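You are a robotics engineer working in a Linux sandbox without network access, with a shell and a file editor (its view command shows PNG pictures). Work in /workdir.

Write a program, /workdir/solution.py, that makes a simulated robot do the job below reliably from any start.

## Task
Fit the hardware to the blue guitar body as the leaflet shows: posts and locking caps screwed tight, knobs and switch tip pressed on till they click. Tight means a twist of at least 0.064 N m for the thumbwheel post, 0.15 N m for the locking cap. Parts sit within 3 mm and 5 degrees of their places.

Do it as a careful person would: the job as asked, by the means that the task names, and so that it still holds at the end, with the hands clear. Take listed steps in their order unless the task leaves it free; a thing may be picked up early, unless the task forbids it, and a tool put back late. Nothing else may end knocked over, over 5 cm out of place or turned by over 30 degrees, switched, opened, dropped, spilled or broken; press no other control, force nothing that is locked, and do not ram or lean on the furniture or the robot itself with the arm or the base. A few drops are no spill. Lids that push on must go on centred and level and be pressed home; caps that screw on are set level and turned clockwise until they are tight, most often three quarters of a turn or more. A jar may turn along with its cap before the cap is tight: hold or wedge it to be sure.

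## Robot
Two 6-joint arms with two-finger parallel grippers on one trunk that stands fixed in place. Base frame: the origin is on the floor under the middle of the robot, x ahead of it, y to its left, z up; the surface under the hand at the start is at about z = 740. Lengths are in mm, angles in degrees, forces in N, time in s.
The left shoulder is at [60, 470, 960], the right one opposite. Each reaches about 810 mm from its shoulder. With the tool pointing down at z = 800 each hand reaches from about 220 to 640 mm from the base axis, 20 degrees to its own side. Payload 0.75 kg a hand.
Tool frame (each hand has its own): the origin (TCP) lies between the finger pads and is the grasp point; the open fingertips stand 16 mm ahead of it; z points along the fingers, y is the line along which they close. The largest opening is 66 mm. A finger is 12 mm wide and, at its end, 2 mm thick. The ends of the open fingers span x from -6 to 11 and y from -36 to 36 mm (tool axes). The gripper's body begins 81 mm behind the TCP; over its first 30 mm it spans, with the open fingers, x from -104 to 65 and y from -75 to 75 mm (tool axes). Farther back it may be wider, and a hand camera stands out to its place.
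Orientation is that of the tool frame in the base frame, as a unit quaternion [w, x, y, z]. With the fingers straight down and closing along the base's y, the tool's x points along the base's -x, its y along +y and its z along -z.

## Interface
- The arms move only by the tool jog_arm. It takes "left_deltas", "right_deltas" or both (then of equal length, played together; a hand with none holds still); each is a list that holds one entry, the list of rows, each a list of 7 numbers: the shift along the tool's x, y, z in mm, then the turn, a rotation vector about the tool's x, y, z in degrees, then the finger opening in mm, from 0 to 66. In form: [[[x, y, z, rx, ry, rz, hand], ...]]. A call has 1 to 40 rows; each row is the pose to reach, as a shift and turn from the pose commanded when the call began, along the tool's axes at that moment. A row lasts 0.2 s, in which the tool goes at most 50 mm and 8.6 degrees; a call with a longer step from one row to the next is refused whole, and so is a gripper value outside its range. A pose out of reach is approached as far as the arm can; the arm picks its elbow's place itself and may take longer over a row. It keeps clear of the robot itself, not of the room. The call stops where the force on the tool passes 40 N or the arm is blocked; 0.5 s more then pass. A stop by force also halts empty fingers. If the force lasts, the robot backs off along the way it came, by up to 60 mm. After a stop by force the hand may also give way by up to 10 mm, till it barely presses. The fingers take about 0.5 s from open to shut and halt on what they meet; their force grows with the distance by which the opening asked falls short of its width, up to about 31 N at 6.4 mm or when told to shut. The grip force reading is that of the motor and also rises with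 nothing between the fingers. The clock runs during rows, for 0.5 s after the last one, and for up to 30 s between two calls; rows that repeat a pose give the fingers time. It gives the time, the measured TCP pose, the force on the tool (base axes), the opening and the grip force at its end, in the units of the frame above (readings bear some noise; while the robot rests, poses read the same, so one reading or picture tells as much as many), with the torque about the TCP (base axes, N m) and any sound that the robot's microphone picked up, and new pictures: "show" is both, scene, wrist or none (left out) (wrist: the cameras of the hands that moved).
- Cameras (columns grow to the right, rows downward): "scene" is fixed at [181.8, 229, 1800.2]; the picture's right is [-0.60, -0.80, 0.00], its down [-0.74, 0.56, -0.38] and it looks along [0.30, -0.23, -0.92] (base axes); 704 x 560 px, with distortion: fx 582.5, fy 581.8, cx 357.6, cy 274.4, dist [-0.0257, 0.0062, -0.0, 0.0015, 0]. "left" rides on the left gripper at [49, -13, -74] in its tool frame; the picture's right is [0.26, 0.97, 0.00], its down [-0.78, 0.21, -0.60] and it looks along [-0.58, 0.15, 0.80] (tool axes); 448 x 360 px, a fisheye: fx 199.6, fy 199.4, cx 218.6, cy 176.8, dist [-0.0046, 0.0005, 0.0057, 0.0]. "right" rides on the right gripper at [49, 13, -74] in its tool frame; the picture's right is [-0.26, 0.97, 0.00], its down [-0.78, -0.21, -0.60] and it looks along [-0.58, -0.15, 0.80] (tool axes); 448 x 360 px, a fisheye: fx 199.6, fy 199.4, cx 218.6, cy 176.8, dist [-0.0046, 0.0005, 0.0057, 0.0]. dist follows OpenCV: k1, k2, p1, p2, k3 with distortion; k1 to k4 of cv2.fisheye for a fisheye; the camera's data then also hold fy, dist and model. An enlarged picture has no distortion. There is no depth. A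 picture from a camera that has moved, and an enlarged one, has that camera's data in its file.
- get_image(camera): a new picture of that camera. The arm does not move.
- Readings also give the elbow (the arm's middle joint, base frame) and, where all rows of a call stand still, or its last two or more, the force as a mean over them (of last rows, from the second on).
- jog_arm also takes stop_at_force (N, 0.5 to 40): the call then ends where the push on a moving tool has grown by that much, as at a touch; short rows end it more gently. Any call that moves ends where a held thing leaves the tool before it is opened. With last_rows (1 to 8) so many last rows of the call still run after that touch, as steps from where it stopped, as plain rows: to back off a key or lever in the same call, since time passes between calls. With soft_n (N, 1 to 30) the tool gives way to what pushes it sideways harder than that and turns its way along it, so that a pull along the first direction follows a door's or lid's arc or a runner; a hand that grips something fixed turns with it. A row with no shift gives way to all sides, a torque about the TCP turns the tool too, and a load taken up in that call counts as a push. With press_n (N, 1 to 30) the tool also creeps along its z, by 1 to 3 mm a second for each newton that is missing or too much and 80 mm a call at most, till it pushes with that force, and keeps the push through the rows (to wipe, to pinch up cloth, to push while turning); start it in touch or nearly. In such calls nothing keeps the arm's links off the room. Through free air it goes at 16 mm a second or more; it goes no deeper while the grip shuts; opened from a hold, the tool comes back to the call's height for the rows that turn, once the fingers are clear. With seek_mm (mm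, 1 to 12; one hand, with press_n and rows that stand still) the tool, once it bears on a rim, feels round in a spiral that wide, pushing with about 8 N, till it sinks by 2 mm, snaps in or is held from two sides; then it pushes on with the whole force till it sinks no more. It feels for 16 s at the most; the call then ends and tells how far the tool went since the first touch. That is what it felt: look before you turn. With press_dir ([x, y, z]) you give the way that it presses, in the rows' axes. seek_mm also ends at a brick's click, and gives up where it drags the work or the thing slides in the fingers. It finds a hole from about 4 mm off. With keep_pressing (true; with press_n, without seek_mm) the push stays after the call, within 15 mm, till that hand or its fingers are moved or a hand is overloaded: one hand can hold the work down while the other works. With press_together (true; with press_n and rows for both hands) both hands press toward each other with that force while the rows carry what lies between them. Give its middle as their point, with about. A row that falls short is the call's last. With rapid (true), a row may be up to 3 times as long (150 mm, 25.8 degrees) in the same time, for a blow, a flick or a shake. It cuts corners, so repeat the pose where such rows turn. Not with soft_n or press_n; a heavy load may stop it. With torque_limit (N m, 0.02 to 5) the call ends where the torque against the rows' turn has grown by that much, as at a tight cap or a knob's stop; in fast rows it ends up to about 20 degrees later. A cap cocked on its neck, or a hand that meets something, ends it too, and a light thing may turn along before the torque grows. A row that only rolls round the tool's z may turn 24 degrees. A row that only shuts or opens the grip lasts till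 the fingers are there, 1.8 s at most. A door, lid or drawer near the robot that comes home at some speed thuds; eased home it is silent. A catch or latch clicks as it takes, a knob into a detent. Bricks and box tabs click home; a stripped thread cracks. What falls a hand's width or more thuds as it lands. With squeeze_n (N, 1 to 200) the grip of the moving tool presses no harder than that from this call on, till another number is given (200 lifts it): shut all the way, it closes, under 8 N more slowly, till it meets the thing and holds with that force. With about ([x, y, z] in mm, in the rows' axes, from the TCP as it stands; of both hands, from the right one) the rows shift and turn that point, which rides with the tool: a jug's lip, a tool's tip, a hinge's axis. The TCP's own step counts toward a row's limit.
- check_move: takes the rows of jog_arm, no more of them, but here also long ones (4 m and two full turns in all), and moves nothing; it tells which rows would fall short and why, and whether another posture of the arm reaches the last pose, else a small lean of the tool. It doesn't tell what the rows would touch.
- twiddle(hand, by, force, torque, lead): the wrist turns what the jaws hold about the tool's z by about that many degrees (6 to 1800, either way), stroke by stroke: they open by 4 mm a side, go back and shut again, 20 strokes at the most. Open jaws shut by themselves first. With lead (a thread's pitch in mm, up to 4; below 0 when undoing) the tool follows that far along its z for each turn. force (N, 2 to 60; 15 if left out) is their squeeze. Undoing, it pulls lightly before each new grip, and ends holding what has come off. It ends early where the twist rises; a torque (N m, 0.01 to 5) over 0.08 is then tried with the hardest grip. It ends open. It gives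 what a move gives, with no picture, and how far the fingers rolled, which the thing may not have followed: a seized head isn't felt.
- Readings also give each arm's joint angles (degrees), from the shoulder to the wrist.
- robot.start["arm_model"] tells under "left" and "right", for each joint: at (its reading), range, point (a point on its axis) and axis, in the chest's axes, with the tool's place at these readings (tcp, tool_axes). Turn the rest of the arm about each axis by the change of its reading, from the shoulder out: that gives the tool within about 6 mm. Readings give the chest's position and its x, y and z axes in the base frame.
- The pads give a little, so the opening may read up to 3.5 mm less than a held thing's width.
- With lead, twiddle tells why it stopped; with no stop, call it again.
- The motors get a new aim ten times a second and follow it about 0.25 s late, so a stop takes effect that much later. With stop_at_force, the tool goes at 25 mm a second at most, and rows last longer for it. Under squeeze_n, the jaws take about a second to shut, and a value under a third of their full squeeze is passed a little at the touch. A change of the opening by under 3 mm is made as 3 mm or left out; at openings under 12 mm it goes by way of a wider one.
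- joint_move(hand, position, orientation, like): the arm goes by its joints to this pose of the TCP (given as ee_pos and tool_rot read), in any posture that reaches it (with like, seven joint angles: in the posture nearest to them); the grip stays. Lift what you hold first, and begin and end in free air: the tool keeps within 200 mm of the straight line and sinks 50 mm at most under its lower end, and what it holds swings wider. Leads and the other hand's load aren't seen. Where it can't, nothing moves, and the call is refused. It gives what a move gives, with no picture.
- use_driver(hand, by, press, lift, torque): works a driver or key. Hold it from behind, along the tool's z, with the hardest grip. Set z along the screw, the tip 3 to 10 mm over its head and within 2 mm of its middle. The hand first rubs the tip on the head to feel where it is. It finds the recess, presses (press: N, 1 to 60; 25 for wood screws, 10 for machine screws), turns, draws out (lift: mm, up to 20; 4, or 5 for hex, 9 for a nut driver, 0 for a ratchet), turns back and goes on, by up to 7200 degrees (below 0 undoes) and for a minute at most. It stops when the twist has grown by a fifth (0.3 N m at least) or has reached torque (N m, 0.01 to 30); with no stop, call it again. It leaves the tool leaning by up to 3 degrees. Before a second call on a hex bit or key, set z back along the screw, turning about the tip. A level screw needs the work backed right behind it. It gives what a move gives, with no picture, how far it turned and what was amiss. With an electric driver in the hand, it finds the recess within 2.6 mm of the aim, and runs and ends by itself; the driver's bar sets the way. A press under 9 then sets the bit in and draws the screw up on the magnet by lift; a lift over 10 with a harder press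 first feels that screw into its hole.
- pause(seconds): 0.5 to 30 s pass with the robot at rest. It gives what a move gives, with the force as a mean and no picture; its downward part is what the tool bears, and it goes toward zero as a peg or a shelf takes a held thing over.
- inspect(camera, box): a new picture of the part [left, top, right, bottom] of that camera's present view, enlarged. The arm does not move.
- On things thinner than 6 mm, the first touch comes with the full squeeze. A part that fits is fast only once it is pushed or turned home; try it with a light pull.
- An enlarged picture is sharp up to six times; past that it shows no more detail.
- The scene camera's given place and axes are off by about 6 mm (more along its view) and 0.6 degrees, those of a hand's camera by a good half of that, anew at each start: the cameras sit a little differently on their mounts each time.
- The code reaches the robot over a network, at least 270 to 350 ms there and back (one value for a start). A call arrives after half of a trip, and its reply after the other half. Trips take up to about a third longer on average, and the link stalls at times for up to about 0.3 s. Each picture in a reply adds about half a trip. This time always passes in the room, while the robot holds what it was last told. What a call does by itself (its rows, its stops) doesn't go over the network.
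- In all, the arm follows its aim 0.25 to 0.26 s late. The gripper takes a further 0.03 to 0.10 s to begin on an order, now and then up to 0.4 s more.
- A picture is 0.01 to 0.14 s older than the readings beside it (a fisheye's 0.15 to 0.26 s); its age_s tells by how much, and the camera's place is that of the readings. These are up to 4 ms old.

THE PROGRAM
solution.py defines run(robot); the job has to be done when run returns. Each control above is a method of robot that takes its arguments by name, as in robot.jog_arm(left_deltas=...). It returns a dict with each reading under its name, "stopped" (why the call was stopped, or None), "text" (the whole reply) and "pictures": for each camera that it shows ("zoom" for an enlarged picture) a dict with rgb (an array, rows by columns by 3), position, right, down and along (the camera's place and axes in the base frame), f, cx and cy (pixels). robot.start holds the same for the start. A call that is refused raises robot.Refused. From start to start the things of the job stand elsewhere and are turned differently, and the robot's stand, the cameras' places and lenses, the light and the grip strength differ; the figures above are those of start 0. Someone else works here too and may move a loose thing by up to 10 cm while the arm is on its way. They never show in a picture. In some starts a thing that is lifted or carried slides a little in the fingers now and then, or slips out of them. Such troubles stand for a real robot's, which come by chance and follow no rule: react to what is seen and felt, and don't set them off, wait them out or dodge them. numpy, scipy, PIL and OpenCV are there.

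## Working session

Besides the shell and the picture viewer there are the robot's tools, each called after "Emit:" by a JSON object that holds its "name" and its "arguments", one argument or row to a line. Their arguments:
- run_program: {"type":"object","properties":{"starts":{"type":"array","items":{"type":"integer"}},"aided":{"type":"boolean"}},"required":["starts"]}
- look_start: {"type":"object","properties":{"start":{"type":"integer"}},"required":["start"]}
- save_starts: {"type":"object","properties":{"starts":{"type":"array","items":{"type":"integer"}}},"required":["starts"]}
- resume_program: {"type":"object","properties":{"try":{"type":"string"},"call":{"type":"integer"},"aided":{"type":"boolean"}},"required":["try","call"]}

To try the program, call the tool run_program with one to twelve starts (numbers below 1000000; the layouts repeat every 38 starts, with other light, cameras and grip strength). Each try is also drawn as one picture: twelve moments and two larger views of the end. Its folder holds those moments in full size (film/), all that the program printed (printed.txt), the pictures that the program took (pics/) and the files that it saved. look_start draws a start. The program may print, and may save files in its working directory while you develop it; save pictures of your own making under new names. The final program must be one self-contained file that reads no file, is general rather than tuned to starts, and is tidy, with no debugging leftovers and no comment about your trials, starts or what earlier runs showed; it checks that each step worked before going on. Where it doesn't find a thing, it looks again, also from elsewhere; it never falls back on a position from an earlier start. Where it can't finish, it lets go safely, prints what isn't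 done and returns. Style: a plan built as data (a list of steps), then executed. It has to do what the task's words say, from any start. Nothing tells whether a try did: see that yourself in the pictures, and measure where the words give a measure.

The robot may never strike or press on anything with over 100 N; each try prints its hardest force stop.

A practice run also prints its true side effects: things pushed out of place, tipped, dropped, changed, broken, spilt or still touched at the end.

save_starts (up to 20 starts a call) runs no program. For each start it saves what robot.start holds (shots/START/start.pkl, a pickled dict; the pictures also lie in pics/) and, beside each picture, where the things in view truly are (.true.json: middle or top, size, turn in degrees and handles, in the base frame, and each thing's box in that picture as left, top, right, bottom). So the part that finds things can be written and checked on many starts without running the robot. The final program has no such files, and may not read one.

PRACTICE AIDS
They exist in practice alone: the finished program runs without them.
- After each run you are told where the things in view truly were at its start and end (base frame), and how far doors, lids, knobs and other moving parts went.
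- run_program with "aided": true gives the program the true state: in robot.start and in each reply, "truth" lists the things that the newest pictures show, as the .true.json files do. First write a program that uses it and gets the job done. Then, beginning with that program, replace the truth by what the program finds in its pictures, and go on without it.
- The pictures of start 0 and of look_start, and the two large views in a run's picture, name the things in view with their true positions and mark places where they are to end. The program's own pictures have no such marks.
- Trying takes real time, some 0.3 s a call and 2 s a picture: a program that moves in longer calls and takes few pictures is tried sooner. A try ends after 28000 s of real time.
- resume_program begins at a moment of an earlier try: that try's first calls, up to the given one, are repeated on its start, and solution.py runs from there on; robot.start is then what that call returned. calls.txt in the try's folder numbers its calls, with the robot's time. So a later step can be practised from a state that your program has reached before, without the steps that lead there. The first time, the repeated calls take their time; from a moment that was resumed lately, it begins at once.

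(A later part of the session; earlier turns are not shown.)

```bash
cd /workdir && cat s/a_geometry.py s/b_shapes.py s/c_catalogue.py s/d_view.py
```

```text
"""Fits the hardware to the guitar body.

All poses are 4 x 4 matrices in the guitar's frame: the origin is the middle of the
bridge pickup's cavity on the body's top, z points up and the neck lies toward -y.
Lengths are in mm, angles in degrees.
"""
import functools
import itertools
from collections import namedtuple

import cv2
import numpy as np
from scipy.optimize import least_squares
from scipy.spatial import ConvexHull
from scipy.spatial.transform import Rotation


class Trouble(Exception):
    """A step did not work out."""


# ------------------------------------------------------------------ geometry

X, Y, Z = np.eye(3)
norm = np.linalg.norm


def unit(v):
    return np.asarray(v, float) / (norm(v, axis=-1, keepdims=True) + 1e-12)


def turn(vector):
    """The rotation matrix of a rotation vector."""
    return cv2.Rodrigues(np.radians(np.asarray(vector, float)))[0]


def turn_of(matrix):
    """The rotation vector of a rotation or pose matrix."""
    return Rotation.from_matrix(matrix[:3, :3]).as_rotvec(degrees=True)


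def pose(place=(0, 0, 0), rotation=np.eye(3)):
    matrix = np.eye(4)
    matrix[:3, :3], matrix[:3, 3] = rotation, place
    return matrix


def inverse(matrix):
    return pose(-matrix[:3, :3].T @ matrix[:3, 3], matrix[:3, :3].T)


def apply(matrix, points):
    return np.asarray(points, float) @ matrix[:3, :3].T + matrix[:3, 3]


def moved(matrix, change):
    """A pose shifted by change[:3] and turned about its own origin by change[3:]."""
    return pose(matrix[:3, 3] + change[:3], turn(change[3:]) @ matrix[:3, :3])


def moved_about(matrix, point, change):
    """A pose turned about a point by change[3:], and shifted by change[:3]."""
    return moved(pose(point), change) @ pose(-point) @ matrix


def change_to(goal, matrix):
    """The change that moves a pose to the goal."""
    return np.r_[goal[:3, 3] - matrix[:3, 3], turn_of(goal[:3, :3] @ matrix[:3, :3].T)]


def raised(matrix, height):
    return pose(Z * height) @ matrix


def spread_about(pivot, place, deviations):
    """The covariance of a pose that may shift along, and turn about, the axes of a pivot."""
    lever = np.kron(np.eye(2), pivot[:3, :3])
    lever[:3, 3:] = np.radians(np.cross(pivot[:3, :3].T, place[:3, 3] - pivot[:3, 3])).T
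    return lever @ np.diag(np.square(deviations)) @ lever.T


def ball(point, radius):
    return point + radius * np.vstack([np.eye(3), -np.eye(3)])


def ramp(values, start, end):
    return np.clip((values - start) / (end - start), 0, 1)


def angle_between(a, b):
    return np.degrees(np.arccos(np.clip(unit(a) @ unit(b), -1, 1)))


def bearing(vector):
    return np.degrees(np.arctan2(vector[1], vector[0]))


# -------------------------------------------------------------------- shapes

def circle(radius, z, at=(0, 0), sides=32):
    angles = np.arange(sides) * 2 * np.pi / sides
    return np.c_[at[0] + radius * np.cos(angles), at[1] + radius * np.sin(angles), np.full(sides, float(z))]


def oblong(half_x, half_y, z, at=(0, 0), radius=0.0):
    """The outline of a level rectangle with rounded corners."""
    arc = np.radians(np.linspace(0, 90, 6 if radius else 1))
    points = [(sx * (half_x - radius) + radius * np.cos(a + k * np.pi / 2),
               sy * (half_y - radius) + radius * np.sin(a + k * np.pi / 2))
              for k, (sx, sy) in enumerate(((1, 1), (-1, 1), (-1, -1), (1, -1))) for a in arc]
    return np.c_[np.add(points, at), np.full(len(points), float(z))]


def lathe(*profile, at=(0, 0), sides=32):
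    """A round solid, from pairs of radius and height."""
    return np.vstack([circle(radius, z, at, sides) for radius, z in profile])


def block(half_x, half_y, bottom, top, at=(0, 0), radius=0.0):
    return np.vstack([oblong(half_x, half_y, z, at, radius) for z in (bottom, top)])


class Shape:
    """Convex solids, and closed outlines that face the way their points wind."""

    def __init__(self, solids, outlines=(), spacing=1.0):
        self.solids, self.outlines, self.planes, edges = [], outlines, [], []
        for points in solids:
            hull = ConvexHull(points)
            self.solids.append(points[hull.vertices])
            self.planes.append(np.unique(hull.equations.round(5) + 0.0, axis=0))
            normals = hull.equations[:, :3]
            for face, (corners, neighbours) in enumerate(zip(hull.simplices, hull.neighbors)):
                edges += [(*points[np.delete(corners, k)], normals[face], normals[other])
                          for k, other in enumerate(neighbours)
                          if other > face and normals[face] @ normals[other] < 0.99999]
        for points in outlines:
            following = np.roll(points, -1, axis=0)
            facing = unit(np.cross(points, following).sum(axis=0))
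            edges += [(a, b, facing, facing) for a, b in zip(points, following)]
        samples = []
        for a, b, left, right in edges:
            count = int(norm(b - a) / spacing + 0.999)
            samples += [(a + (b - a) * (k + 0.5) / count, (b - a) / count, left, right) for k in range(count)]
        self.points, self.steps, self.left, self.right = np.array(samples).transpose(1, 0, 2)
        self.sharp = (self.left * self.right).sum(axis=1) < np.cos(np.radians(35))
        self.sharp |= (self.left == self.right).all(axis=1)
        self.radius = norm(self.points, axis=1).max()

    def hides(self, points, eye, margin=-0.15):
        """Which of the points the solids, grown by the margin, hide from the eye."""
        hidden = np.zeros(len(points), bool)
        for planes in self.planes:
            outside = points @ planes[:, :3].T + planes[:, 3] - margin
            rate = (eye - points) @ planes[:, :3].T
            crossing = -outside / np.where(abs(rate) < 1e-9, 1e-9, rate)
            enter = np.where(rate < 0, crossing, 0).max(axis=1)
            leave = np.where(rate >= 0, crossing, 1).min(axis=1)
            hidden |= np.maximum(enter, 0) < np.minimum(leave, 1)
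        return hidden

    def cast(self, eye, rays):
        """For each ray from the eye, the solid that it meets first (-1 for none) and the normal there."""
        nearest, solids, normals = np.full(len(rays), np.inf), np.full(len(rays), -1), np.zeros_like(rays)
        for number, planes in enumerate(self.planes):
            rate = planes[:, :3] @ rays.T + 1e-12
            crossing = -(planes[:, :3] @ eye + planes[:, 3])[:, None] / rate
            entries, leave = np.where(rate < 0, crossing, 0), np.where(rate < 0, np.inf, crossing).min(axis=0)
            hit = np.flatnonzero(entries.max(axis=0) < np.minimum(leave, nearest))
            nearest[hit], solids[hit] = entries[:, hit].max(axis=0), number
            normals[hit] = planes[entries[:, hit].argmax(axis=0), :3]
        return solids, normals

    def visible_edges(self, eye):
        """The edge samples seen from the eye, and whether each lies on a silhouette."""
        sight = eye - self.points
        left, right = (sight * self.left).sum(axis=1) > 0, (sight * self.right).sum(axis=1) > 0
        seen = np.flatnonzero((left != right) | (self.sharp & left & right))
        if len(self.planes) > 1 or self.sharp.all():
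            seen = seen[~self.hides(self.points[seen], eye)]
        return seen, (left != right)[seen]



def joined(*groups, spacing=1.0):
    """One shape made of copies of others. Each group is a shape, a height and its places."""
    copies = [(shape, (*at, z)) for shape, z, places in groups for at in places]
    return Shape([solid + shift for shape, shift in copies for solid in shape.solids],
                 [outline + shift for shape, shift in copies for outline in shape.outlines], spacing)


# ----------------------------------------------------------------- catalogue

OUTLINE = np.array([
    (98.7, 177.8), (89.1, 183.2), (74.9, 189.2), (63.2, 192.7), (50.5, 195.3), (39.2, 196.8), (22.7, 197.6),
    (6.3, 197.1), (-4.2, 196.2), (-26.3, 192.0), (-66.3, 180.8), (-97.8, 173.1), (-105.5, 170.5), (-113.7, 166.3),
    (-121.0, 160.9), (-127.0, 154.7), (-133.2, 145.9), (-138.6, 133.8), (-142.1, 121.3), (-144.7, 109.4),
    (-146.6, 90.9), (-146.0, 73.8), (-144.9, 65.8), (-142.0, 51.5), (-136.0, 33.6), (-126.9, 16.0), (-112.5, -3.2),
    (-105.5, -14.8), (-99.8, -27.6), (-96.3, -40.2), (-95.3, -47.5), (-94.9, -56.9), (-96.1, -69.3), (-99.5, -81.8),
    (-108.5, -105.4), (-110.2, -113.8), (-111.6, -124.9), (-111.4, -137.4), (-109.4, -148.8), (-105.6, -157.3),
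    (-100.6, -161.8), (-96.7, -163.1), (-91.1, -163.2), (-86.4, -162.0), (-81.3, -159.7), (-76.7, -156.2),
    (-72.5, -152.2), (-63.5, -138.5), (-59.0, -133.2), (-53.9, -130.4), (-48.6, -130.8), (-45.7, -132.5),
    (-41.6, -136.2), (-39.2, -139.7), (-36.8, -144.4), (-34.2, -155.7), (-33.8, -170.5), (-33.1, -177.7),
    (-31.1, -183.6), (-27.8, -189.7), (-26.7, -183.3), (-27.1, -129.0), (-26.2, -125.4), (-24.2, -124.4),
    (-21.5, -124.2), (24.0, -124.2), (26.5, -125.5), (27.6, -128.0), (27.5, -180.8), (27.2, -185.8), (30.4, -186.8),
    (32.0, -184.6), (34.4, -179.9), (36.5, -164.8), (37.6, -161.1), (40.5, -158.4), (43.9, -158.1), (47.1, -159.3),
    (50.4, -160.9), (55.5, -166.9), (57.4, -170.8), (59.9, -177.1), (64.2, -195.8), (67.6, -201.7), (72.0, -206.2),
    (75.6, -207.9), (79.2, -208.9), (84.0, -209.0), (89.4, -208.0), (93.8, -206.0), (96.9, -203.8), (99.9, -200.7),
    (103.4, -196.5), (108.3, -184.2), (111.7, -169.1), (113.5, -151.7), (113.6, -133.3), (112.2, -116.4),
    (109.1, -98.9), (105.7, -86.9), (99.5, -69.7), (97.0, -60.1), (95.6, -48.7), (95.9, -37.9), (99.3, -24.5),
    (104.4, -12.7), (113.5, 2.2), (127.2, 20.8), (133.2, 32.2), (136.9, 41.0), (141.0, 53.4), (143.8, 65.3),
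    (145.5, 77.7), (146.0, 92.3), (144.6, 106.5), (142.1, 118.7), (138.4, 130.7), (133.4, 142.4), (127.1, 152.7),
    (117.8, 163.4), (107.6, 172.0),])
MAT, TABLE = -44.0, -53.0
CAVITIES = [(0, 0), (0, -88)]
BUSHINGS = [(43, 44), (-43, 44)]
STUDS = [(43, 92), (-43, 92)]
POTS = [(-92, 18), (-108, 72), (-92, 128)]
SWITCH = (78, -144)
POCKETS = (np.arange(6) - 2.5) * 10.5

BODY = Shape([], [np.c_[OUTLINE, np.zeros(len(OUTLINE))]] + [oblong(35.5, 19.5, 0, at) for at in CAVITIES], 4)
BODY_BLOCK = Shape([block(150, 200, MAT, -0.5)], spacing=100)
NECK_POCKET = block(28, 33, MAT, -16, (0, -157))
MAT_BOARD = block(169, 429, TABLE, MAT, (0, -4))
RACKS = [block(9, 84, MAT, -39.6, (-125, 321)), block(6, 40, MAT, -30, (-14.8, -283.6)),
         lathe((1.5, MAT), (1.5, -35.5), at=(-134.5, -257), sides=8)]
BUSHING = Shape([], [circle(6.5, 0.15), circle(2.7, 0.15)], 0.7)
STUD = Shape([lathe((7, 0), (7, 2)), lathe((2.8, 2), (2.8, 21.8), (2.2, 22.6))])
POT = Shape([lathe((2.9, 2.8), (2.9, 14.6), (2.2, 15.4))], spacing=0.7)
LEVER = Shape([lathe((16, 0), (16, 0.8)), lathe((1.7, 4), (1.7, 15))])
CAVITY = Shape([], [oblong(35.5, 19.5, 0)], 2)
LANDMARKS = joined((BODY, 0, [(0, 0)]), (BUSHING, 0, BUSHINGS), (STUD, 0, STUDS), (POT, 0, POTS), (LEVER, 0, [SWITCH]),
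                   spacing=3)


GOLD, LIGHT, DARK, CHROME, PART = range(5)      # colour classes; PART is any of them


class Kind:
    """A sort of part. Its origin is the middle of its underside, and x runs along it.

    paint: its colour, or pairs of a colour and a coarse convex piece.
    rests: the turns from upright in which it may be set down; odd_rests: others in which it may be found.
    grips: for each way to pinch it, the closing axis, the width, the faces' half length and heights,
        and how far off its middle they lie.
    """

    def __init__(self, name, solids, paint, rests, grips, outlines=(), odd_rests=()):
        self.name, self.grips = name, grips
        self.colours, self.pieces = zip(*paint) if isinstance(paint, list) else ((paint,) * len(solids), solids)
        self.corners = np.vstack(self.pieces)
        self.middle = Z * self.corners[:, 2].max() / 2
        self.radius = norm(self.corners - self.middle, axis=1).max()
        self.round = grips[0][2] == 0
        self.shape = Shape(solids, outlines, max(self.radius / 20, 0.5))
        self.screen = Shape(self.pieces, spacing=100)
        self.steady_rests = [turn(rest) for rest in rests]
        self.rests = self.steady_rests + [turn(rest) for rest in odd_rests]

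    def resting(self, rest, heading, at, level):
        """Its pose when it lies on a level with its middle over a point."""
        rotation = turn(Z * heading) @ rest
        return pose(np.r_[at[:2] - (rotation @ self.middle)[:2], level - (self.corners @ rotation[2]).min()], rotation)

    def headings(self, rest, step):
        """The headings, a step apart, at which it looks different."""
        standing = abs(rest[2, 2]) > 0.99
        return [0] if standing and self.round else np.arange(0, 180 if standing else 360, step)


def pickup(name, colour):
    bobbins = [block(35, 9.45, 23.3, 26.1, (0, y), 9.44) for y in (9.45, -9.45)]
    poles = [circle(2.35, 26.9, ((k - 2.5) * 10.1, y), 12) for k in range(6) for y in (9.45, -9.45)]
    body = block(34.2, 18.9, 0.9, 23.3, radius=7)
    return Kind(name, [block(35, 19, 0, 0.9), body, *bobbins],
                [(DARK, block(34.2, 18.9, 0, 23.3, radius=7)), (colour, block(35, 18.9, 23.3, 26.1, radius=9.4))],
                [0 * Y], [(Y, 38, 25, 14, 26, 0)], poles)


RING_BARS = [block(4.7, 23.5, 0, 7, (x, 0)) for x in (40.3, -40.3)] + [block(45, 2, 0, 7, (0, y)) for y in (21.5, -21.5)]
WHEEL = lathe((10.25, 9.8), (10.9, 10.8), (10.9, 14.9), (10.25, 15.9))
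STEMS = [lathe((1.73, 0), (2.37, 0.8), (2.37, 9.8), sides=20), lathe((2, 15.9), (2, 25.9), (1.13, 27.05), sides=20)]

BLACK_PICKUP, CREAM_PICKUP = pickup('black pickup', DARK), pickup('cream pickup', LIGHT)
RING = Kind('pickup ring', [block(45, 23.5, 0, 7, radius=3)], [(LIGHT, bar) for bar in RING_BARS],
            [0 * Y], [(Y, 47, 40, 0, 7, 0), (X, 9.4, 15, 0, 7, 40.3)], [oblong(35.6, 19.55, 7)])
POST = Kind('thumbwheel post', [WHEEL] + STEMS * 3,         # the stems count threefold: they tell its ends apart
            [(CHROME, lathe((radius, low), (radius, high), sides=sides))
             for radius, low, high, sides in ((2.3, 0, 9.8, 8), (11, 10.1, 15.6, 20), (2, 15.9, 27, 8))],
            [90 * Y, 47 * Y], [(Y, 22, 0, 10, 15.6, 0)], odd_rests=[131 * Y])
BRIDGE = Kind('bridge', [block(51, 7.9, 0, 5.7, radius=6.9), block(34.5, 8, 5.7, 11.8, radius=1)], CHROME,
              [0 * Y], [(Y, 16, 33, 0, 12, 0)],
              [oblong(4.25, 3.4, 11.8, (x, 0)) for x in POCKETS] + [circle(2.5, 5.7, (x, 0), 16) for x in (43, -43)])
SADDLE = Kind('saddle', [np.vstack([block(3.95, 3.2, 0, 11.3), oblong(3.85, 0.65, 13.9)])], GOLD,
              [0 * Y, 90 * X, 90 * Y], [(Y, 6.4, 4, 3, 11.3, 0), (X, 8, 3, 3, 12, 0)])
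TAILPIECE = Kind('tailpiece', [block(53, 8.8, 0, 12.8, radius=7.9)], CHROME,
                 [0 * Y], [(Y, 17.6, 42, 0, 12, 0)], [circle(3.9, 12.8, (x, 0), 16) for x in (43, -43)])
CAP = Kind('locking cap', [lathe((10.1, 0), (10.1, 10.6), (9, 11.9))], [(GOLD, lathe((10.1, 0), (10.1, 11.9), sides=20))],
           [0 * Y, 90 * Y], [(Y, 20, 0, 0, 10.5, 0)], [circle(3.3, 0, sides=16)[::-1]], odd_rests=[180 * Y])
KNOB = Kind('knob', [lathe((12.4, 0), (11.9, 15.5), (10.5, 17))],
            [(DARK, lathe((12.4, 0), (11.7, 16.8), sides=20)), (CHROME, lathe((8.1, 16.8), (8.1, 17), sides=12))],
            [0 * Y, 88 * Y], [(Y, 24.4, 0, 0, 15, 0)], [circle(8.1, 17.05), circle(4.2, 0, sides=16)[::-1]],
            odd_rests=[180 * Y])
TIP = Kind('switch tip', [lathe((4.1, 0), (5.05, 13.3), (4.1, 17.9))],
           [(GOLD, lathe((4.1, 0), (5.05, 13.3), (4.1, 17.9), sides=12))],
           [86 * Y, 0 * Y], [(Y, 10, 0, 5, 15, 0)], [circle(2.75, 0, sides=16)[::-1]], odd_rests=[180 * Y])
KINDS = [BLACK_PICKUP, CREAM_PICKUP, RING, POST, BRIDGE, SADDLE, TAILPIECE, CAP, KNOB, TIP]

# -------------------------------------------------------------------- vision

Fit = namedtuple('Fit', 'pose score information seen')
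Edges = namedtuple('Edges', 'points pixels normals slopes weights outward')


def shrunk(picture, factor):
    """An enlarged picture at a coarser scale."""
    size = 4 * round(len(picture['rgb']) * min(factor, 1) / 4)
    factor = size / len(picture['rgb'])
    return {**picture, 'rgb': cv2.resize(picture['rgb'], (size, size), interpolation=cv2.INTER_AREA), 'f': picture['f'] * factor,
            'cx': (picture['cx'] + 0.5) * factor - 0.5, 'cy': (picture['cy'] + 0.5) * factor - 0.5}


class View:
    """A picture, the pose of its camera, and the shapes that stand in the way."""

    def __init__(self, picture, camera, screens=(), tint=0.0):
        self.rgb, self.camera, self.screens, self.tint = picture['rgb'], camera, list(screens), tint
        self.focal = np.array([picture['f'], picture.get('fy', picture['f'])])
        self.centre = np.array([picture['cx'], picture['cy']])
        self.fisheye = picture.get('model') == 'fisheye'
        self.bend = np.r_[picture['dist'][::-1], 1] if self.fisheye else None
        self.size = np.array(self.rgb.shape[1::-1])
        self.use(self.rgb)

    def use(self, image):
        """Take the edges from this image."""
        image = cv2.GaussianBlur(np.atleast_3d(image).astype(np.float32), (0, 0), 0.8)
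        self.slope = [cv2.Sobel(image, cv2.CV_32F, *axis, scale=1 / 8) for axis in ((1, 0), (0, 1))]
        self.grain = 1.5 + 3 * np.median(norm(np.dstack(self.slope), axis=2))

    @property
    def eye(self):
        return self.camera[:3, 3]

    def project(self, points):
        local = apply(inverse(self.camera), points)
        side, ahead = local[..., :2], local[..., 2:]
        if self.fisheye:
            angle = np.arctan2(norm(side, axis=-1, keepdims=True), ahead)
            return unit(side) * angle * np.polyval(self.bend, angle ** 2) * self.focal + self.centre
        return side / np.maximum(ahead, 1e-3) * self.focal + self.centre

    def rays(self, pixels):
        side = (np.asarray(pixels, float) - self.centre) / self.focal
        ahead = np.ones_like(side[..., :1])
        if self.fisheye:
            angle = spread = norm(side, axis=-1, keepdims=True)
            for _ in range(4):
                angle = spread / np.polyval(self.bend, angle ** 2)
            side, ahead = unit(side) * np.sin(angle), np.cos(angle)
        return unit(np.concatenate([side, ahead], axis=-1)) @ self.camera[:3, :3].T

    def on_level(self, pixels, z):
        rays = self.rays(pixels)
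        return self.eye + rays * (z - self.eye[2]) / np.minimum(rays[..., 2:], -1e-3)

    def sample(self, image, points):
        """The values of an image of this view at the points."""
        columns, rows = np.clip(self.project(points) + 0.5, 0, self.size - 1).astype(int).T
        return image[rows, columns]

    def shows(self, points, border=3):
        """Which of the points lie in the picture with nothing in front of them."""
        pixels = self.project(points)
        shown = ((pixels > border) & (pixels < self.size - 1 - border)).all(axis=1)
        if self.fisheye:
            shown &= norm(pixels - self.centre, axis=1) < 1.05 * self.focal[0]
        for shape, place, margin in self.screens:
            back = inverse(place)
            shown[shown] = ~shape.hides(apply(back, points[shown]), apply(back, self.eye), margin)
        return shown

    def edges_of(self, shape, place):
        """Where the shape's edges would lie in the picture, and how they move with it."""
        seen, silhouette = shape.visible_edges(apply(inverse(place), self.eye))
        points = apply(place, shape.points[seen])
        shown = self.shows(points)
        seen, points = seen[shown], points[shown]
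        pixels, *shifted = self.project(points + 0.01 * np.eye(4, 3, -1)[:, None])
        rates = np.stack(shifted - pixels, axis=-1) / 0.01
        steps = np.einsum('nij,nj->ni', rates, shape.steps[seen] @ place[:3, :3].T)
        normals = unit(steps[:, ::-1] * [1, -1])
        slopes = np.einsum('ni,nij->nj', normals, rates)
        outward = np.sign((slopes * ((shape.left + shape.right)[seen] @ place[:3, :3].T)).sum(axis=1))
        return Edges(points, pixels, normals, slopes, np.minimum(norm(steps, axis=1) / 4, 1),
                     outward * silhouette[shown])

    def edges_near(self, edges, reach):
        """The offsets and strengths of the picture's edges across each expected one."""
        offsets = np.arange(-np.ceil(reach) - 1, np.ceil(reach) + 2)
        where = (edges.pixels[:, None] + offsets[:, None] * edges.normals[:, None]).astype(np.float32)
        dx, dy = (np.atleast_3d(cv2.remap(slope, where, None, cv2.INTER_LINEAR)) for slope in self.slope)
        nx, ny = edges.normals.T[:, :, None, None]
        across, along = norm(dx * nx + dy * ny, axis=2), norm(dx * ny - dy * nx, axis=2)
        before, here, after = across[:, :-2], across[:, 1:-1], across[:, 2:]
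        peak = (here > before) & (here >= after)
        clean = (np.maximum(here - along[:, 1:-1], 0) / self.grain) ** 2
        shift = 0.5 * (before - after) / np.minimum(before - 2 * here + after, -1e-6)
        return offsets[1:-1] + shift * peak, peak * clean / (1 + clean)


def fit(views, shape, start, spread, reach, expected=None):
    """The pose near the start at which the shape's edges match the pictures best.

    spread: the standard deviations (or covariance) of the pose about the expected one.
    reach: how many pixels off the edges may be at the start.
    """
    expected = start if expected is None else expected
    prior = np.eye(7) / 0.4 ** 2        # the seventh unknown: how far blur widens the silhouette
    prior[:6, :6] = np.linalg.inv(np.diag(np.square(spread)) if np.ndim(spread) == 1 else spread)
    place, bloom = start, 0.0
    while True:
        reach = max(reach, 3)
        sampled = [(view, view.edges_of(shape, place)) for view in views]
        sampled = [(edges, *view.edges_near(edges, reach)) for view, edges in sampled if len(edges.points)]
        if not sampled:
            return Fit(place, 0.0, np.zeros((6, 6)), 0.0)
        edges = Edges(*map(np.concatenate, zip(*[sample[0] for sample in sampled])))
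        offsets, strengths = (np.vstack([sample[k] for sample in sampled]) for k in (1, 2))
        rates = np.c_[edges.slopes, np.radians(np.cross(edges.points - place[:3, 3], edges.slopes)), edges.outward]
        pull = prior @ np.r_[change_to(expected, place), 0]
        change = np.r_[np.zeros(6), bloom]
        for width in np.geomspace(reach / 2.2, reach / 4.5, 5):
            match = strengths * np.exp(-0.5 * ((offsets - (rates @ change)[:, None]) / width) ** 2)
            share = match / (match.sum(axis=1, keepdims=True) + 0.15) * edges.weights[:, None] / width ** 2
            information = rates.T @ (rates * share.sum(axis=1, keepdims=True))
            change = np.linalg.solve(information + prior, rates.T @ (share * offsets).sum(axis=1) + pull)
        place, bloom = moved(place, change[:6]), change[6]
        if reach == 3:
            break
        reach /= 1.7
    match = strengths * np.exp(-0.5 * (offsets - (rates @ change)[:, None]) ** 2)
    information = information[:6, :6] - np.outer(*[information[6, :6]] * 2) / (information + prior)[6, 6]
    return Fit(place, np.average(match.max(axis=1), weights=edges.weights), information, edges.weights.sum())
```

```bash
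cd /workdir && cat s/g_hand.py s/h_bench.py s/j_look.py
```

```text
# ---------------------------------------------------------------------- hands

PINCH = np.array([3.4, 0.5, 14.75])        # the middle between the fingertips, in the tool's frame
FINGER_SECTIONS = np.array([(16, -1.8, 8.5, 0, 2), (-9, -9.2, 17.2, 1.7, 12.8), (-34, -19, 24.5, 3, 22),
                            (-75, -30, 30, 3, 45)])      # z, then the spans in x and y
FINGER = np.array([(x, y, z - 16 + PINCH[2]) for z in (16, 13, 10, 6, 1, -4, -10, -17, -25, -34, -50, -70)
                   for section in [[np.interp(-z, -FINGER_SECTIONS[:, 0], side) for side in FINGER_SECTIONS.T]]
                   for x in np.linspace(*section[1:3], 3 if z > 8 else 5) for y in section[3:]])
HOUSING = np.array([(x, y, z) for x in (-42, -6, 30) for y in range(-75, 76, 25) for z in (-72, -103)]
                   + [(x, y, z) for x, z in ((-70, -100), (-100, -92), (-118, -118), (-76, -140)) for y in (-21, 0, 21)]
                   + [(x, y, z) for x, z in ((47, -67), (63, -80), (60, -105)) for y in (-26, -9, 9, 26)]
                   + [(x, y, z) for x in (-35, 35) for y in (-42, 42) for z in (-140, -185, -230)], float)


def finger_points(opening):
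    """Points on both fingers, in the tool's frame."""
    return np.vstack([(FINGER + Y * opening / 2) * [1, side, 1] + Y * PINCH[1] for side in (1, -1)])


def gripper_shape(opening):
    points = finger_points(opening).reshape(2, -1, 3)
    return Shape([*points, block(45, 90, -110, -75, (-10, 0))], spacing=50)


def fingertips(opening):
    """The ends of the fingers as their camera sees them."""
    end = np.array([(-1.8, 0, 0), (8.5, 0, 0), (-1.3, 2, 0), (8, 2, 0),
                    (-9.2, 1.7, -25), (17.2, 1.7, -25), (-9.2, 12.8, -25), (13, 12.8, -25)]) + Y * opening / 2
    shape = Shape([end * [1, side, 1] + PINCH * [0, 1, 1] for side in (1, -1)], spacing=1.5)
    shape.sharp &= shape.points[:, 2] > PINCH[2] - 24.5
    return shape


def pointing(heading, lean):
    """A tool's turn: fingers down and their camera toward the heading's back, then leaned toward the heading."""
    return turn(Z * heading) @ turn(Y * (180 - lean))


def paced(waypoints, speed=1.0):
    """Joint angles a row apart along straight joint moves through the waypoints, eased in and out."""
    dense = np.vstack([waypoints[:1]] + [np.linspace(a, b, int(abs(b - a).max() / 3) + 2)[1:]
                                         for a, b in zip(waypoints, waypoints[1:])])
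    tools = [forward(joints) for joints in dense]
    steps = [max(norm(change[:3]) / 42, norm(change[3:]) / 7.5, 1e-6) for change in map(change_to, tools[1:], tools)]
    progress = np.r_[0, np.cumsum(steps)] / speed
    count = int(progress[-1] + min(2.2, 0.9 + 3 * np.sqrt(progress[-1])))
    pace = np.minimum(np.minimum(np.arange(count) + 1, np.arange(count, 0, -1)), 2.5) if count else np.ones(1)
    return np.array([np.interp(np.cumsum(pace) / pace.sum() * progress[-1], progress, angles) for angles in dense.T]).T


class Hand:
    """One arm with its gripper and camera. It leads each joint by that joint's sag and friction."""

    HOME = pose((250, 0, 60), pointing(0, 0))
    STIFFNESS = np.radians([43, 265, 227, 10.4, 37, 10.4])     # N m for a degree

    def __init__(self, robot, side):
        sign = SIDES[side]
        self.robot, self.side, self.fold = robot, side, np.array([sign, 1, 1, sign, 1, sign])
        self.base = np.array([60, -470 * sign, 960])
        self.model = Calibration(side, pose(self.base - (490, -70, 793)))
        self.lead = np.array([[0, 0, -0.1, 0, -0.1, 0], [0.1, 0.8, 0.38, 0.16, 0.16, 0.16]]).T     # sag, friction
        self.doubt = np.array([np.diag([0.2, 0.3 * friction]) ** 2 for friction in self.lead[:, 1]])
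        self.opening, self.hold, self.clicked = 66.0, None, False
        self.tint, self.lens_shifts = 0.0, []
        self.lens = View(robot.start['pictures'][side], np.eye(4))
        self.read(robot.start)
        self.aim = None

    def read(self, reply):
        """Take in a reply's readings. The joint angles are rounded, so the tool's pose refines them."""
        self.reply = reply
        joints = np.array(reply[f'{self.side}_joint angles'])[[0, 1, 3, 4, 5, 6]] * self.fold
        tool = pose(reply[f'{self.side}_ee_pos'] - self.base,
                    Rotation.from_quat(np.roll(reply[f'{self.side}_tool_rot'], -1)).as_matrix())
        self.joints = joints + np.linalg.lstsq(np.vstack([jacobian(joints), 1.4 * np.eye(6)]),
                                               np.r_[change_to(tool, forward(joints)), np.zeros(6)], rcond=None)[0]
        self.width = reply[f'{self.side}_grip_width']
        self.clicked |= 'snap' in reply['text'] or 'click' in reply['text']
        if self.side in reply.get('pictures', {}):
            read_camera = self.camera_in(reply['pictures'][self.side]) @ inverse(MOUNTS[self.side])
            self.lens_shifts.append(read_camera[:3, 3] - forward(self.joints)[:3, 3])

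    @property
    def tool(self):
        return self.model.tool(self.joints)

    def camera_in(self, picture):
        u, _, vt = np.linalg.svd(np.array([picture['right'], picture['down'], picture['along']]).T)
        return pose(picture['position'] - self.base, u @ vt)

    def view_of(self, picture, screens):
        """A view from this hand's camera; the picture's data also tell where the arm was."""
        read_tool = pose(-np.median(self.lens_shifts, axis=0)) @ self.camera_in(picture) @ inverse(MOUNTS[self.side])
        self.joints = backward(read_tool)
        fingers = gripper_shape(self.width), self.tool, 0.5 if self.opening < self.width else 2
        view = View(picture, self.model.camera(self.joints), [fingers, *screens], self.tint)
        view.joints, view.tool = self.joints, self.tool
        return view

    def zoom(self, points, screens=(), detail=4):
        """An enlarged view that takes in the points, with at most so many pixels to the millimetre."""
        self.lens.camera = self.model.camera(self.joints)
        pixels = self.lens.project(points)
        half = np.clip(np.ptp(pixels, axis=0).max() / 2, 30, 150)
        middle = np.clip((pixels.min(axis=0) + pixels.max(axis=0)) / 2, half, self.lens.size - half)
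        box = [int(round(value)) for value in (*(middle - half), *(middle + half))]
        picture = self.robot.inspect(camera=self.side, box=box)['pictures']['zoom']
        depth = max(apply(inverse(self.lens.camera), points)[:, 2].mean(), 60)
        return self.view_of(shrunk(picture, detail * depth / picture['f']), screens)

    def resume(self):
        """Tell the arm its pose outright, since rows count from the pose that it was last told."""
        self.aim = self.joints + self.offset(self.joints, 0)
        tool = forward(self.aim)
        self.read(self.robot.joint_move(
            hand=self.side, position=(tool[:3, 3] + self.base).tolist(),
            orientation=np.roll(Rotation.from_matrix(tool[:3, :3]).as_quat(), 1).tolist()))

    def offset(self, joints, sense):
        """How far the aim has to lead the joints while they move in the given senses."""
        return self.lead[:, 0] - Y[[0, 1, 0, 0, 0, 0]] * 0.15 * (weight_on(joints)[1] - 6.5) + sense * self.lead[:, 1]

    def send(self, aims, opening=None, **options):
        """Give the motors a row for each aim. Tells whether the rows ran to their end."""
        self.opening = self.opening if opening is None else float(np.clip(opening, 0, 66))
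        tools = [forward(self.aim)]
        for last, aim in zip([self.aim, *aims], aims):
            change = change_to(forward(aim), tools[-1])
            count = int(max(norm(change[:3]) / 48, norm(change[3:]) / 8.3)) + 1
            tools += [forward(between) for between in np.linspace(last, aim, count + 1)[1:]]
        for first in range(0, len(tools) - 1, 40):
            steps = inverse(tools[first]) @ np.array(tools[first + 1:first + 41])
            rows = [[*step[:3, 3].tolist(), *turn_of(step).tolist(), self.opening] for step in steps]
            extra = options if first + 41 >= len(tools) else {}
            self.read(self.robot.jog_arm(**{f'{self.side}_deltas': [rows]}, **extra))
            if stopped := self.reply['stopped']:
                break
        self.aim = aims[-1]
        if stopped:
            self.resume()
        if self.hold and self.width < self.hold.width - 3:
            self.hold = None
            raise Trouble('it slipped out of the fingers')
        return not stopped

    def move(self, *waypoints, speed=1.0, free=True, grip=None, **options):
        """Go through joint waypoints, after a grip if one is given. Tells whether the arm got there.

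        What a move in free air falls short by teaches the lead.
        """
        if self.aim is None:
            self.resume()
        start, goal = self.joints, waypoints[-1]
        aims, marks, sense = [], start, np.zeros(6)
        if grip is not None:
            aims, options['opening'] = [self.aim], grip
        for joints in paced(np.array([start, *waypoints]), speed):
            moving = abs(joints - marks) > 0.02
            sense, marks = np.where(moving, np.sign(joints - marks), sense), np.where(moving, joints, marks)
            aims.append(joints + self.offset(joints, sense))
        if not self.send(aims + aims[-1:] * 2 + [goal + self.offset(goal, 0)], **options):
            return False
        if free and abs(goal - self.joints).max() > 4:
            self.resume()
            return False
        if free:
            self.learn(goal - self.joints, sense, goal - start)
        return True

    def learn(self, shortfall, sense, travel):
        for joint in np.flatnonzero(sense):
            doubt, part = self.doubt[joint], np.array([1, sense[joint]])
            doubt += np.diag([0.02 + 0.002 * abs(travel[joint]), 0.003 + 0.0005 * abs(travel[joint])]) ** 2
            gain = doubt @ part / (part @ doubt @ part + 0.06 ** 2)
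            self.lead[joint] += gain * np.clip(shortfall[joint], -0.6, 0.6)
            doubt -= np.outer(gain, part @ doubt)

    def grip(self, opening, **options):
        """Open or shut the fingers where they are."""
        return self.send([self.aim], opening, **options)

    def line_to(self, tool, step=12):
        """The joint waypoints of a straight move."""
        start = self.tool
        change = change_to(tool, start)
        count = int(norm(change[:3]) / step) + 1
        return [self.within_reach(moved(start, change * (k + 1) / count)) for k in range(count)]

    def within_reach(self, tool):
        """The joints for a tool pose, drawn in toward the shoulder if the arm is too short for it."""
        for _ in range(100):
            if span_of(inverse(self.model.shoulder) @ tool) < LONGEST_SPAN + 6:
                break
            tool = pose(2 * unit(self.model.shoulder[:3, 3] - apply(tool, -LINKS[5])) * [1, 1, 0]) @ tool
        return self.model.joints(tool)

    def rates(self, point):
        """How a point of the tool's frame shifts, and the tool turns, for a degree of each joint."""
        rates = jacobian(self.joints + self.model.bend(self.joints))
        rates[:3] += np.radians(np.cross(rates[3:].T, self.tool[:3, :3] @ point)).T
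        return rates

    def dip(self, point):
        """The way that a point of the tool's frame goes for each millimetre that the shoulder alone lowers it."""
        way = self.rates(point)[:3, 1]
        return way / -way[2]

    def settle(self, tool, point=PINCH, within=(0.8, 0.8, 1.5), tries=4):
        """Bring a point of the tool's frame to where it is at a tool pose, moving as few of the big joints as may be.

        within: the tolerances across the way that the shoulder lowers the point, along it, and in the heading.
        """
        across, along, heading = within
        weights = np.diag(1 / np.array([across, across, along, 1.5, 1.5, heading]))
        weights[:2, 2] = self.dip(point)[:2] / across
        for attempt in range(tries + 1):
            error = weights @ np.r_[apply(tool, point) - apply(self.tool, point), change_to(tool, self.tool)[3:]]
            if (abs(error) < 1).all() or attempt == tries:
                return (abs(error) < 2).all()
            rates = weights @ self.rates(point)
            for joints in ([3, 4, 5], [1, 3, 4, 5], [0, 3, 4, 5], [0, 1, 3, 4, 5], list(range(6))):
                step = np.zeros(6)
                step[joints] = np.linalg.lstsq(rates[:, joints], error, rcond=None)[0]
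                if (abs(error - rates @ step) < 0.7).all():
                    break
            self.move(self.joints + step)

    def sink(self, depth, point):
        """Lower a point of the tool's frame by the shoulder alone, so that no other joint slips."""
        return self.move(self.joints + Y[[0, 1, 0, 0, 0, 0]] * depth / -self.rates(point)[2, 1], free=False)

    def push(self, force, point):
        """Lean on the joints' springs so that a point of the tool's frame pushes with a force."""
        torques = np.degrees(self.rates(point)[:3].T @ force) / 1000
        aim = self.joints + self.offset(self.joints, ramp(torques / self.STIFFNESS, -0.1, 0.1) * 2 - 1) + torques / self.STIFFNESS
        return self.send(list(np.linspace(self.aim, aim, 4)[1:]) + [aim] * 2)


class Bench:
    """What is known of the things on the bench."""

    def __init__(self):
        self.loose, self.fitted = [], []
        self.leaflet, self.leaflet_width = pose((190, 0, 0)), 1.8
        self.platform = -240

    def screens(self, without=None):
        """What may hide the body's landmarks from a camera."""
        return [(part.kind.screen, part.pose, 1) for part in self.fitted if part.kind.shape is not without]

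    def note(self, parts):
        """Add loose parts, in place of those that were thought to lie there."""
        for part in parts:
            self.loose = [other for other in self.loose if not 0.5 < other.kind.radius / part.kind.radius < 2
                          or norm(middle_of(other) - middle_of(part)) > 7] + [part]

    def of_kind(self, kind):
        return [part for part in self.loose if part.kind is kind]

    def forget(self, part):
        self.loose = [other for other in self.loose if other is not part]

    def solids(self, without=None):
        return FITTINGS + [apply(part.pose, piece) for part in self.loose + self.fitted if part is not without
                           for piece in part.kind.pieces]

    def obstacles(self, without=None):
        relief = Relief(GROUND.heights)
        for solid in self.solids(without):
            relief.add(solid)
        for back in range(-4, 145, 4):
            half = 212 * self.leaflet_width + 6
            relief.add(apply(self.leaflet, oblong(90, half, TABLE + 1.8 * (back + 8), (back + 90, 0))))
        relief.add(oblong(200, 700, 45, (self.platform - 200, 0)))
        return Obstacles(relief)


class Obstacles:
    """Tells how much room a gripper has."""

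    def __init__(self, relief):
        self.relief, self.near, self.wary, self.wide = relief, *(relief.widened(margin) for margin in (1, 3, 9))

    def clearance(self, relief, tools, points):
        points = np.swapaxes(tools[..., :3, :3].astype(np.float32) @ points.T.astype(np.float32)
                             + tools[..., :3, 3:].astype(np.float32), -1, -2)
        return (points[..., 2] - relief.at(points)).min(axis=-1)

    def tightness(self, tools, opening):
        """How tight it is around the gripper at each pose; infinite if it touches something."""
        fingers = finger_points(opening)
        least = np.minimum(self.clearance(self.near, tools, fingers), self.clearance(self.wide, tools, HOUSING) - 3)
        costs = 0.6 * ramp(least, 2, 0.4) + (self.clearance(self.wary, tools, fingers) < 0) + (least < 0.4) * (6 - 2 * least)
        return np.where(least > -1.5, costs, np.inf)

    def headroom(self, tools, opening, load=np.zeros((0, 3))):
        """How high the gripper and its load are over everything near them."""
        return self.clearance(self.wide, tools, np.vstack([finger_points(opening)[::2], HOUSING, load]))

    def in_sight(self, eyes, point):
        """Whether nothing rises into the lines from a point to the eyes."""
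        lines = point + unit(eyes - point)[..., None, :] * np.geomspace(22, 250, 24)[:, None]
        return (lines[..., 2] > self.wary.at(lines)).all(axis=-1)


# ------------------------------------------------------------------- looking

SIGHT = unit((-0.15, 0, 1))        # a line of sight that passes the fingers, in the tool's frame
STANCES = np.array([pointing(heading, lean) for heading in range(0, 360, 15) for lean in range(-42, 60, 10)])
CALIBRATION_POSES = [(60, 150, 0, 0), (70, 95, 80, 10), (20, 110, 150, -25), (90, 135, -75, 15), (30, 95, -140, -30),
                     (150, 110, 0, 35), (120, 185, 0, -20), (10, 85, 20, 40)]     # back, up, heading, lean
SURVEY_POINTS = [(x, y, MAT) for y in (335, -345) for x in (-115, 25, 165)]
BODY_POINTS = [(0, 110, 0), (0, -100, 0), (-150, 0, MAT), (170, 0, MAT)]


class Lookout:
    """Moves the hands about the bench and looks at it."""

    def __init__(self, robot):
        self.bench, self.hands = Bench(), [Hand(robot, side) for side in SIDES]
        self.bench.platform = 190 + self.hands[0].model.shoulder[0, 3] - 60
        self.out, self.looks = list(self.hands), []

    def park(self, hand):
        self.out.remove(hand)
        self.carry(hand, hand.model.shoulder @ Hand.HOME)

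    def travel(self, hand, tool, **options):
        """Take a hand to a pose. The other hand withdraws first."""
        for other in [other for other in self.out if other is not hand]:
            self.park(other)
        self.out = [hand]
        self.carry(hand, tool, **options)

    def carry(self, hand, tool, **options):
        """Move a hand over the bench; after a stop, higher and more slowly."""
        for speed, margin in ((1, 12), (0.5, 30), (0.3, 60)):
            if hand.move(*self.way(hand, tool, max(hand.width, options.get('opening', 0)), margin), speed=speed, **options):
                return
        raise Trouble(f'the {hand.side} arm is held up on its way')

    def way(self, hand, tool, opening, margin):
        """Joint waypoints on the lowest level at which the gripper and its load pass over everything."""
        obstacles, start, goal = self.bench.obstacles(), hand.tool, hand.within_reach(tool)
        load = apply(hand.hold.seat, hand.hold.kind.shape.points[::12]) if hand.hold else np.zeros((0, 3))
        for level in np.r_[-100, np.arange(-20, 260, 20)]:
            ends = [hand.within_reach(raised(end, max(level - end[2, 3], 0))) for end in (start, tool)]
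            between = np.linspace(*ends, int(abs(ends[1] - ends[0]).max() / 1.5) + 2) + hand.model.bend(goal)
            tools = hand.model.shoulder @ np.array([forward(joints) for joints in between])
            away = np.min([norm(tools[:, :2, 3] - end[:2, 3], axis=1) + 60 * norm(tools[:, :3, :2] - end[:3, :2], axis=(1, 2))
                           for end in (start, tool)], axis=0) > 6
            if (obstacles.headroom(tools[away], opening, load) > margin).all():
                break
        return [joints for joints, end in zip(ends, (start, tool)) if level > end[2, 3]] + [goal]

    def prepare(self):
        """Calibrate both hands, find the leaflet and take stock of the parts."""
        left, right = self.hands
        views = self.calibrate(right)
        left.model.errors[left.model.SHIFT] = right.model.errors[right.model.SHIFT]
        views += self.calibrate(left)
        self.bench.platform = 130 + left.model.shoulder[0, 3]
        leaflet, score = find_leaflet(views)
        if score > 0.6:
            self.bench.leaflet, self.bench.leaflet_width = leaflet, 1
        for point in SURVEY_POINTS:
            self.survey(np.array(point, float))

    def calibrate(self, hand):
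        """Learn where the hand truly is from pictures of the body and of its own fingers."""
        model, views = hand.model, []
        for back, height, heading, lean in CALIBRATION_POSES:
            outward = unit(-model.shoulder[:3, 3] * [1, 1, 0])
            tool = pose(Z * height - outward * back, pointing(bearing(outward) - heading * SIDES[hand.side], lean))
            joints = hand.within_reach(tool)
            if (joints < JOINT_RANGE[0]).any() or (joints > JOINT_RANGE[1]).any():
                continue
            self.travel(hand, tool, show='wrist', opening=66)
            view, place = hand.view_of(hand.reply['pictures'][hand.side], []), np.eye(4)
            if len(views) < 3:
                view.use(blueness(view.rgb) * 100)
                place = fit([view], BODY, find_body(view)[0], [30, 30, 10, 5, 5, 5], 30).pose
                view.use(view.rgb)
            found = fit([view], BODY, place, [30, 30, 10, 5, 5, 5], 8)
            if found.score > 0.45 and found.seen > 25:
                model.note(view.joints, inverse(view.camera) @ found.pose, model.weigh(found, view.eye, model.PLAY))
                model.solve()
                views.append(view)
        if len(views) < 5:
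            raise Trouble(f'the {hand.side} camera does not find the guitar body')
        self.find_fingers(hand)
        for view in views:
            view.camera, view.screens = model.camera(view.joints), [(gripper_shape(66), model.tool(view.joints), 3)]
        hand.tint = tint_of(views)
        for view in views:
            view.tint = hand.tint
        return views

    def find_fingers(self, hand):
        hand.grip(24)
        view = hand.zoom(apply(hand.tool, ball(PINCH - 8 * Z, 24)), detail=10)
        view.camera, view.screens = hand.model.mount, []
        spread = np.diag([0.1, 0.1, 0.6, 0.15, 0.15, 0.4]) ** 2
        spread[:3, :3] += hand.model.covariance[hand.model.MOUNT, hand.model.MOUNT][:3, :3]
        found = fit([view], fingertips(hand.width), np.eye(4), 4 * spread, 20)
        if found.score > 0.4:
            play = np.r_[0.1, 0.1, 0.6, 0.3, 0.3, 0.5]
            hand.model.note(None, inverse(view.camera) @ found.pose, hand.model.weigh(found, view.eye, play))
            hand.model.solve()

    def look_at(self, point, distance, slant):
        """Bring a hand to where it sees a point, from another direction than in earlier looks."""
        obstacles, choices, sights = self.bench.obstacles(), [], STANCES @ SIGHT
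        stale = sum(4 * ramp(norm(sights - sight, axis=1), 0.7, 0.2) for at, sight in self.looks if norm(at - point) < 60)
        for hand, further in itertools.product(self.hands, (1, 1.3, 1.7)):
            tools, eyes = np.tile(np.eye(4), (len(STANCES), 1, 1)), point - distance * further * sights
            tools[:, :3, :3], tools[:, :3, 3] = STANCES, eyes - STANCES @ hand.model.mount[:3, 3]
            joints, costs = hand.model.strain(tools)
            costs += (abs(np.degrees(np.arccos(-sights[:, 2])) - slant) / 20 + 4 * (further - 1) + 2 * (hand not in self.out)
                      + np.nan_to_num(abs(joints - hand.joints)).max(axis=1) / 60 + 5 * ~obstacles.in_sight(eyes, point))
            costs = np.where(obstacles.headroom(tools, 66) > 12, costs + stale, np.inf)
            choices.append((costs.min(), len(choices), hand, tools[costs.argmin()]))
        cost, _, hand, tool = min(choices)
        if np.isinf(cost):
            raise Trouble('no camera can get near')
        self.travel(hand, tool, opening=66)
        self.looks.append((point, tool[:3, :3] @ SIGHT))
        return hand

    def picture(self, hand, point, radius):
        """A classified view of a point's surroundings from where the hand is."""
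        view = hand.zoom(ball(point, radius), [(LEAFLET_SHAPE, self.bench.leaflet, 8)])
        classify(view, self.bench.solids())
        return view

    def survey(self, point):
        """Look over the surroundings of a point, and take note of the parts that were not known."""
        hand = self.look_at(point, 250, 22)
        wide = self.picture(hand, point, 135)
        tried = [middle_of(part) for part in self.bench.loose if part.kind.radius < 30]
        hide(wide, self.bench.solids(), 4)
        self.bench.note(find_parts([wide], large=True))
        while spots := [spot for pixel, size, _, whole in patches(wide) for spot in [wide.on_level(pixel, MAT + 5)]
                        if (whole or size < 30) and size < 60 and all(norm(spot - other) > 12 for other in tried)
                        and angle_between(wide.eye - spot, Z) < 50]:
            tried.append(spots[0])
            self.bench.note(find_parts([self.picture(hand, spots[0], 40), wide], large=False))

    def look_again(self, hand, part):
        """Bring what is known of a loose part up to date. Gives it as it lies now, and the view."""
        self.bench.forget(part)
        view = self.picture(hand, middle_of(part), part.kind.radius + 18)
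        same = refine(part.kind, part.pose, [view])
        other = max((search(kind, [view], view.project(middle_of(part)), 10) for kind in KINDS
                     if 0.5 < kind.radius / part.kind.radius < 2), key=lambda found: found.score)
        best = other if other.score > same.score + 0.06 else same
        if best.score > 0.42:
            self.bench.note([best])
        if best.score <= 0.42 or best.kind is not part.kind:
            raise Trouble('it is not where it was')
        return best, view

    def hunt(self, kind, points):
        """Look around one point after another until one more part of a kind is known."""
        known = len(self.bench.of_kind(kind))
        for point in points:
            self.survey(np.array([*point[:2], GROUND.at(point)]))
            if len(self.bench.of_kind(kind)) > known:
                return
```

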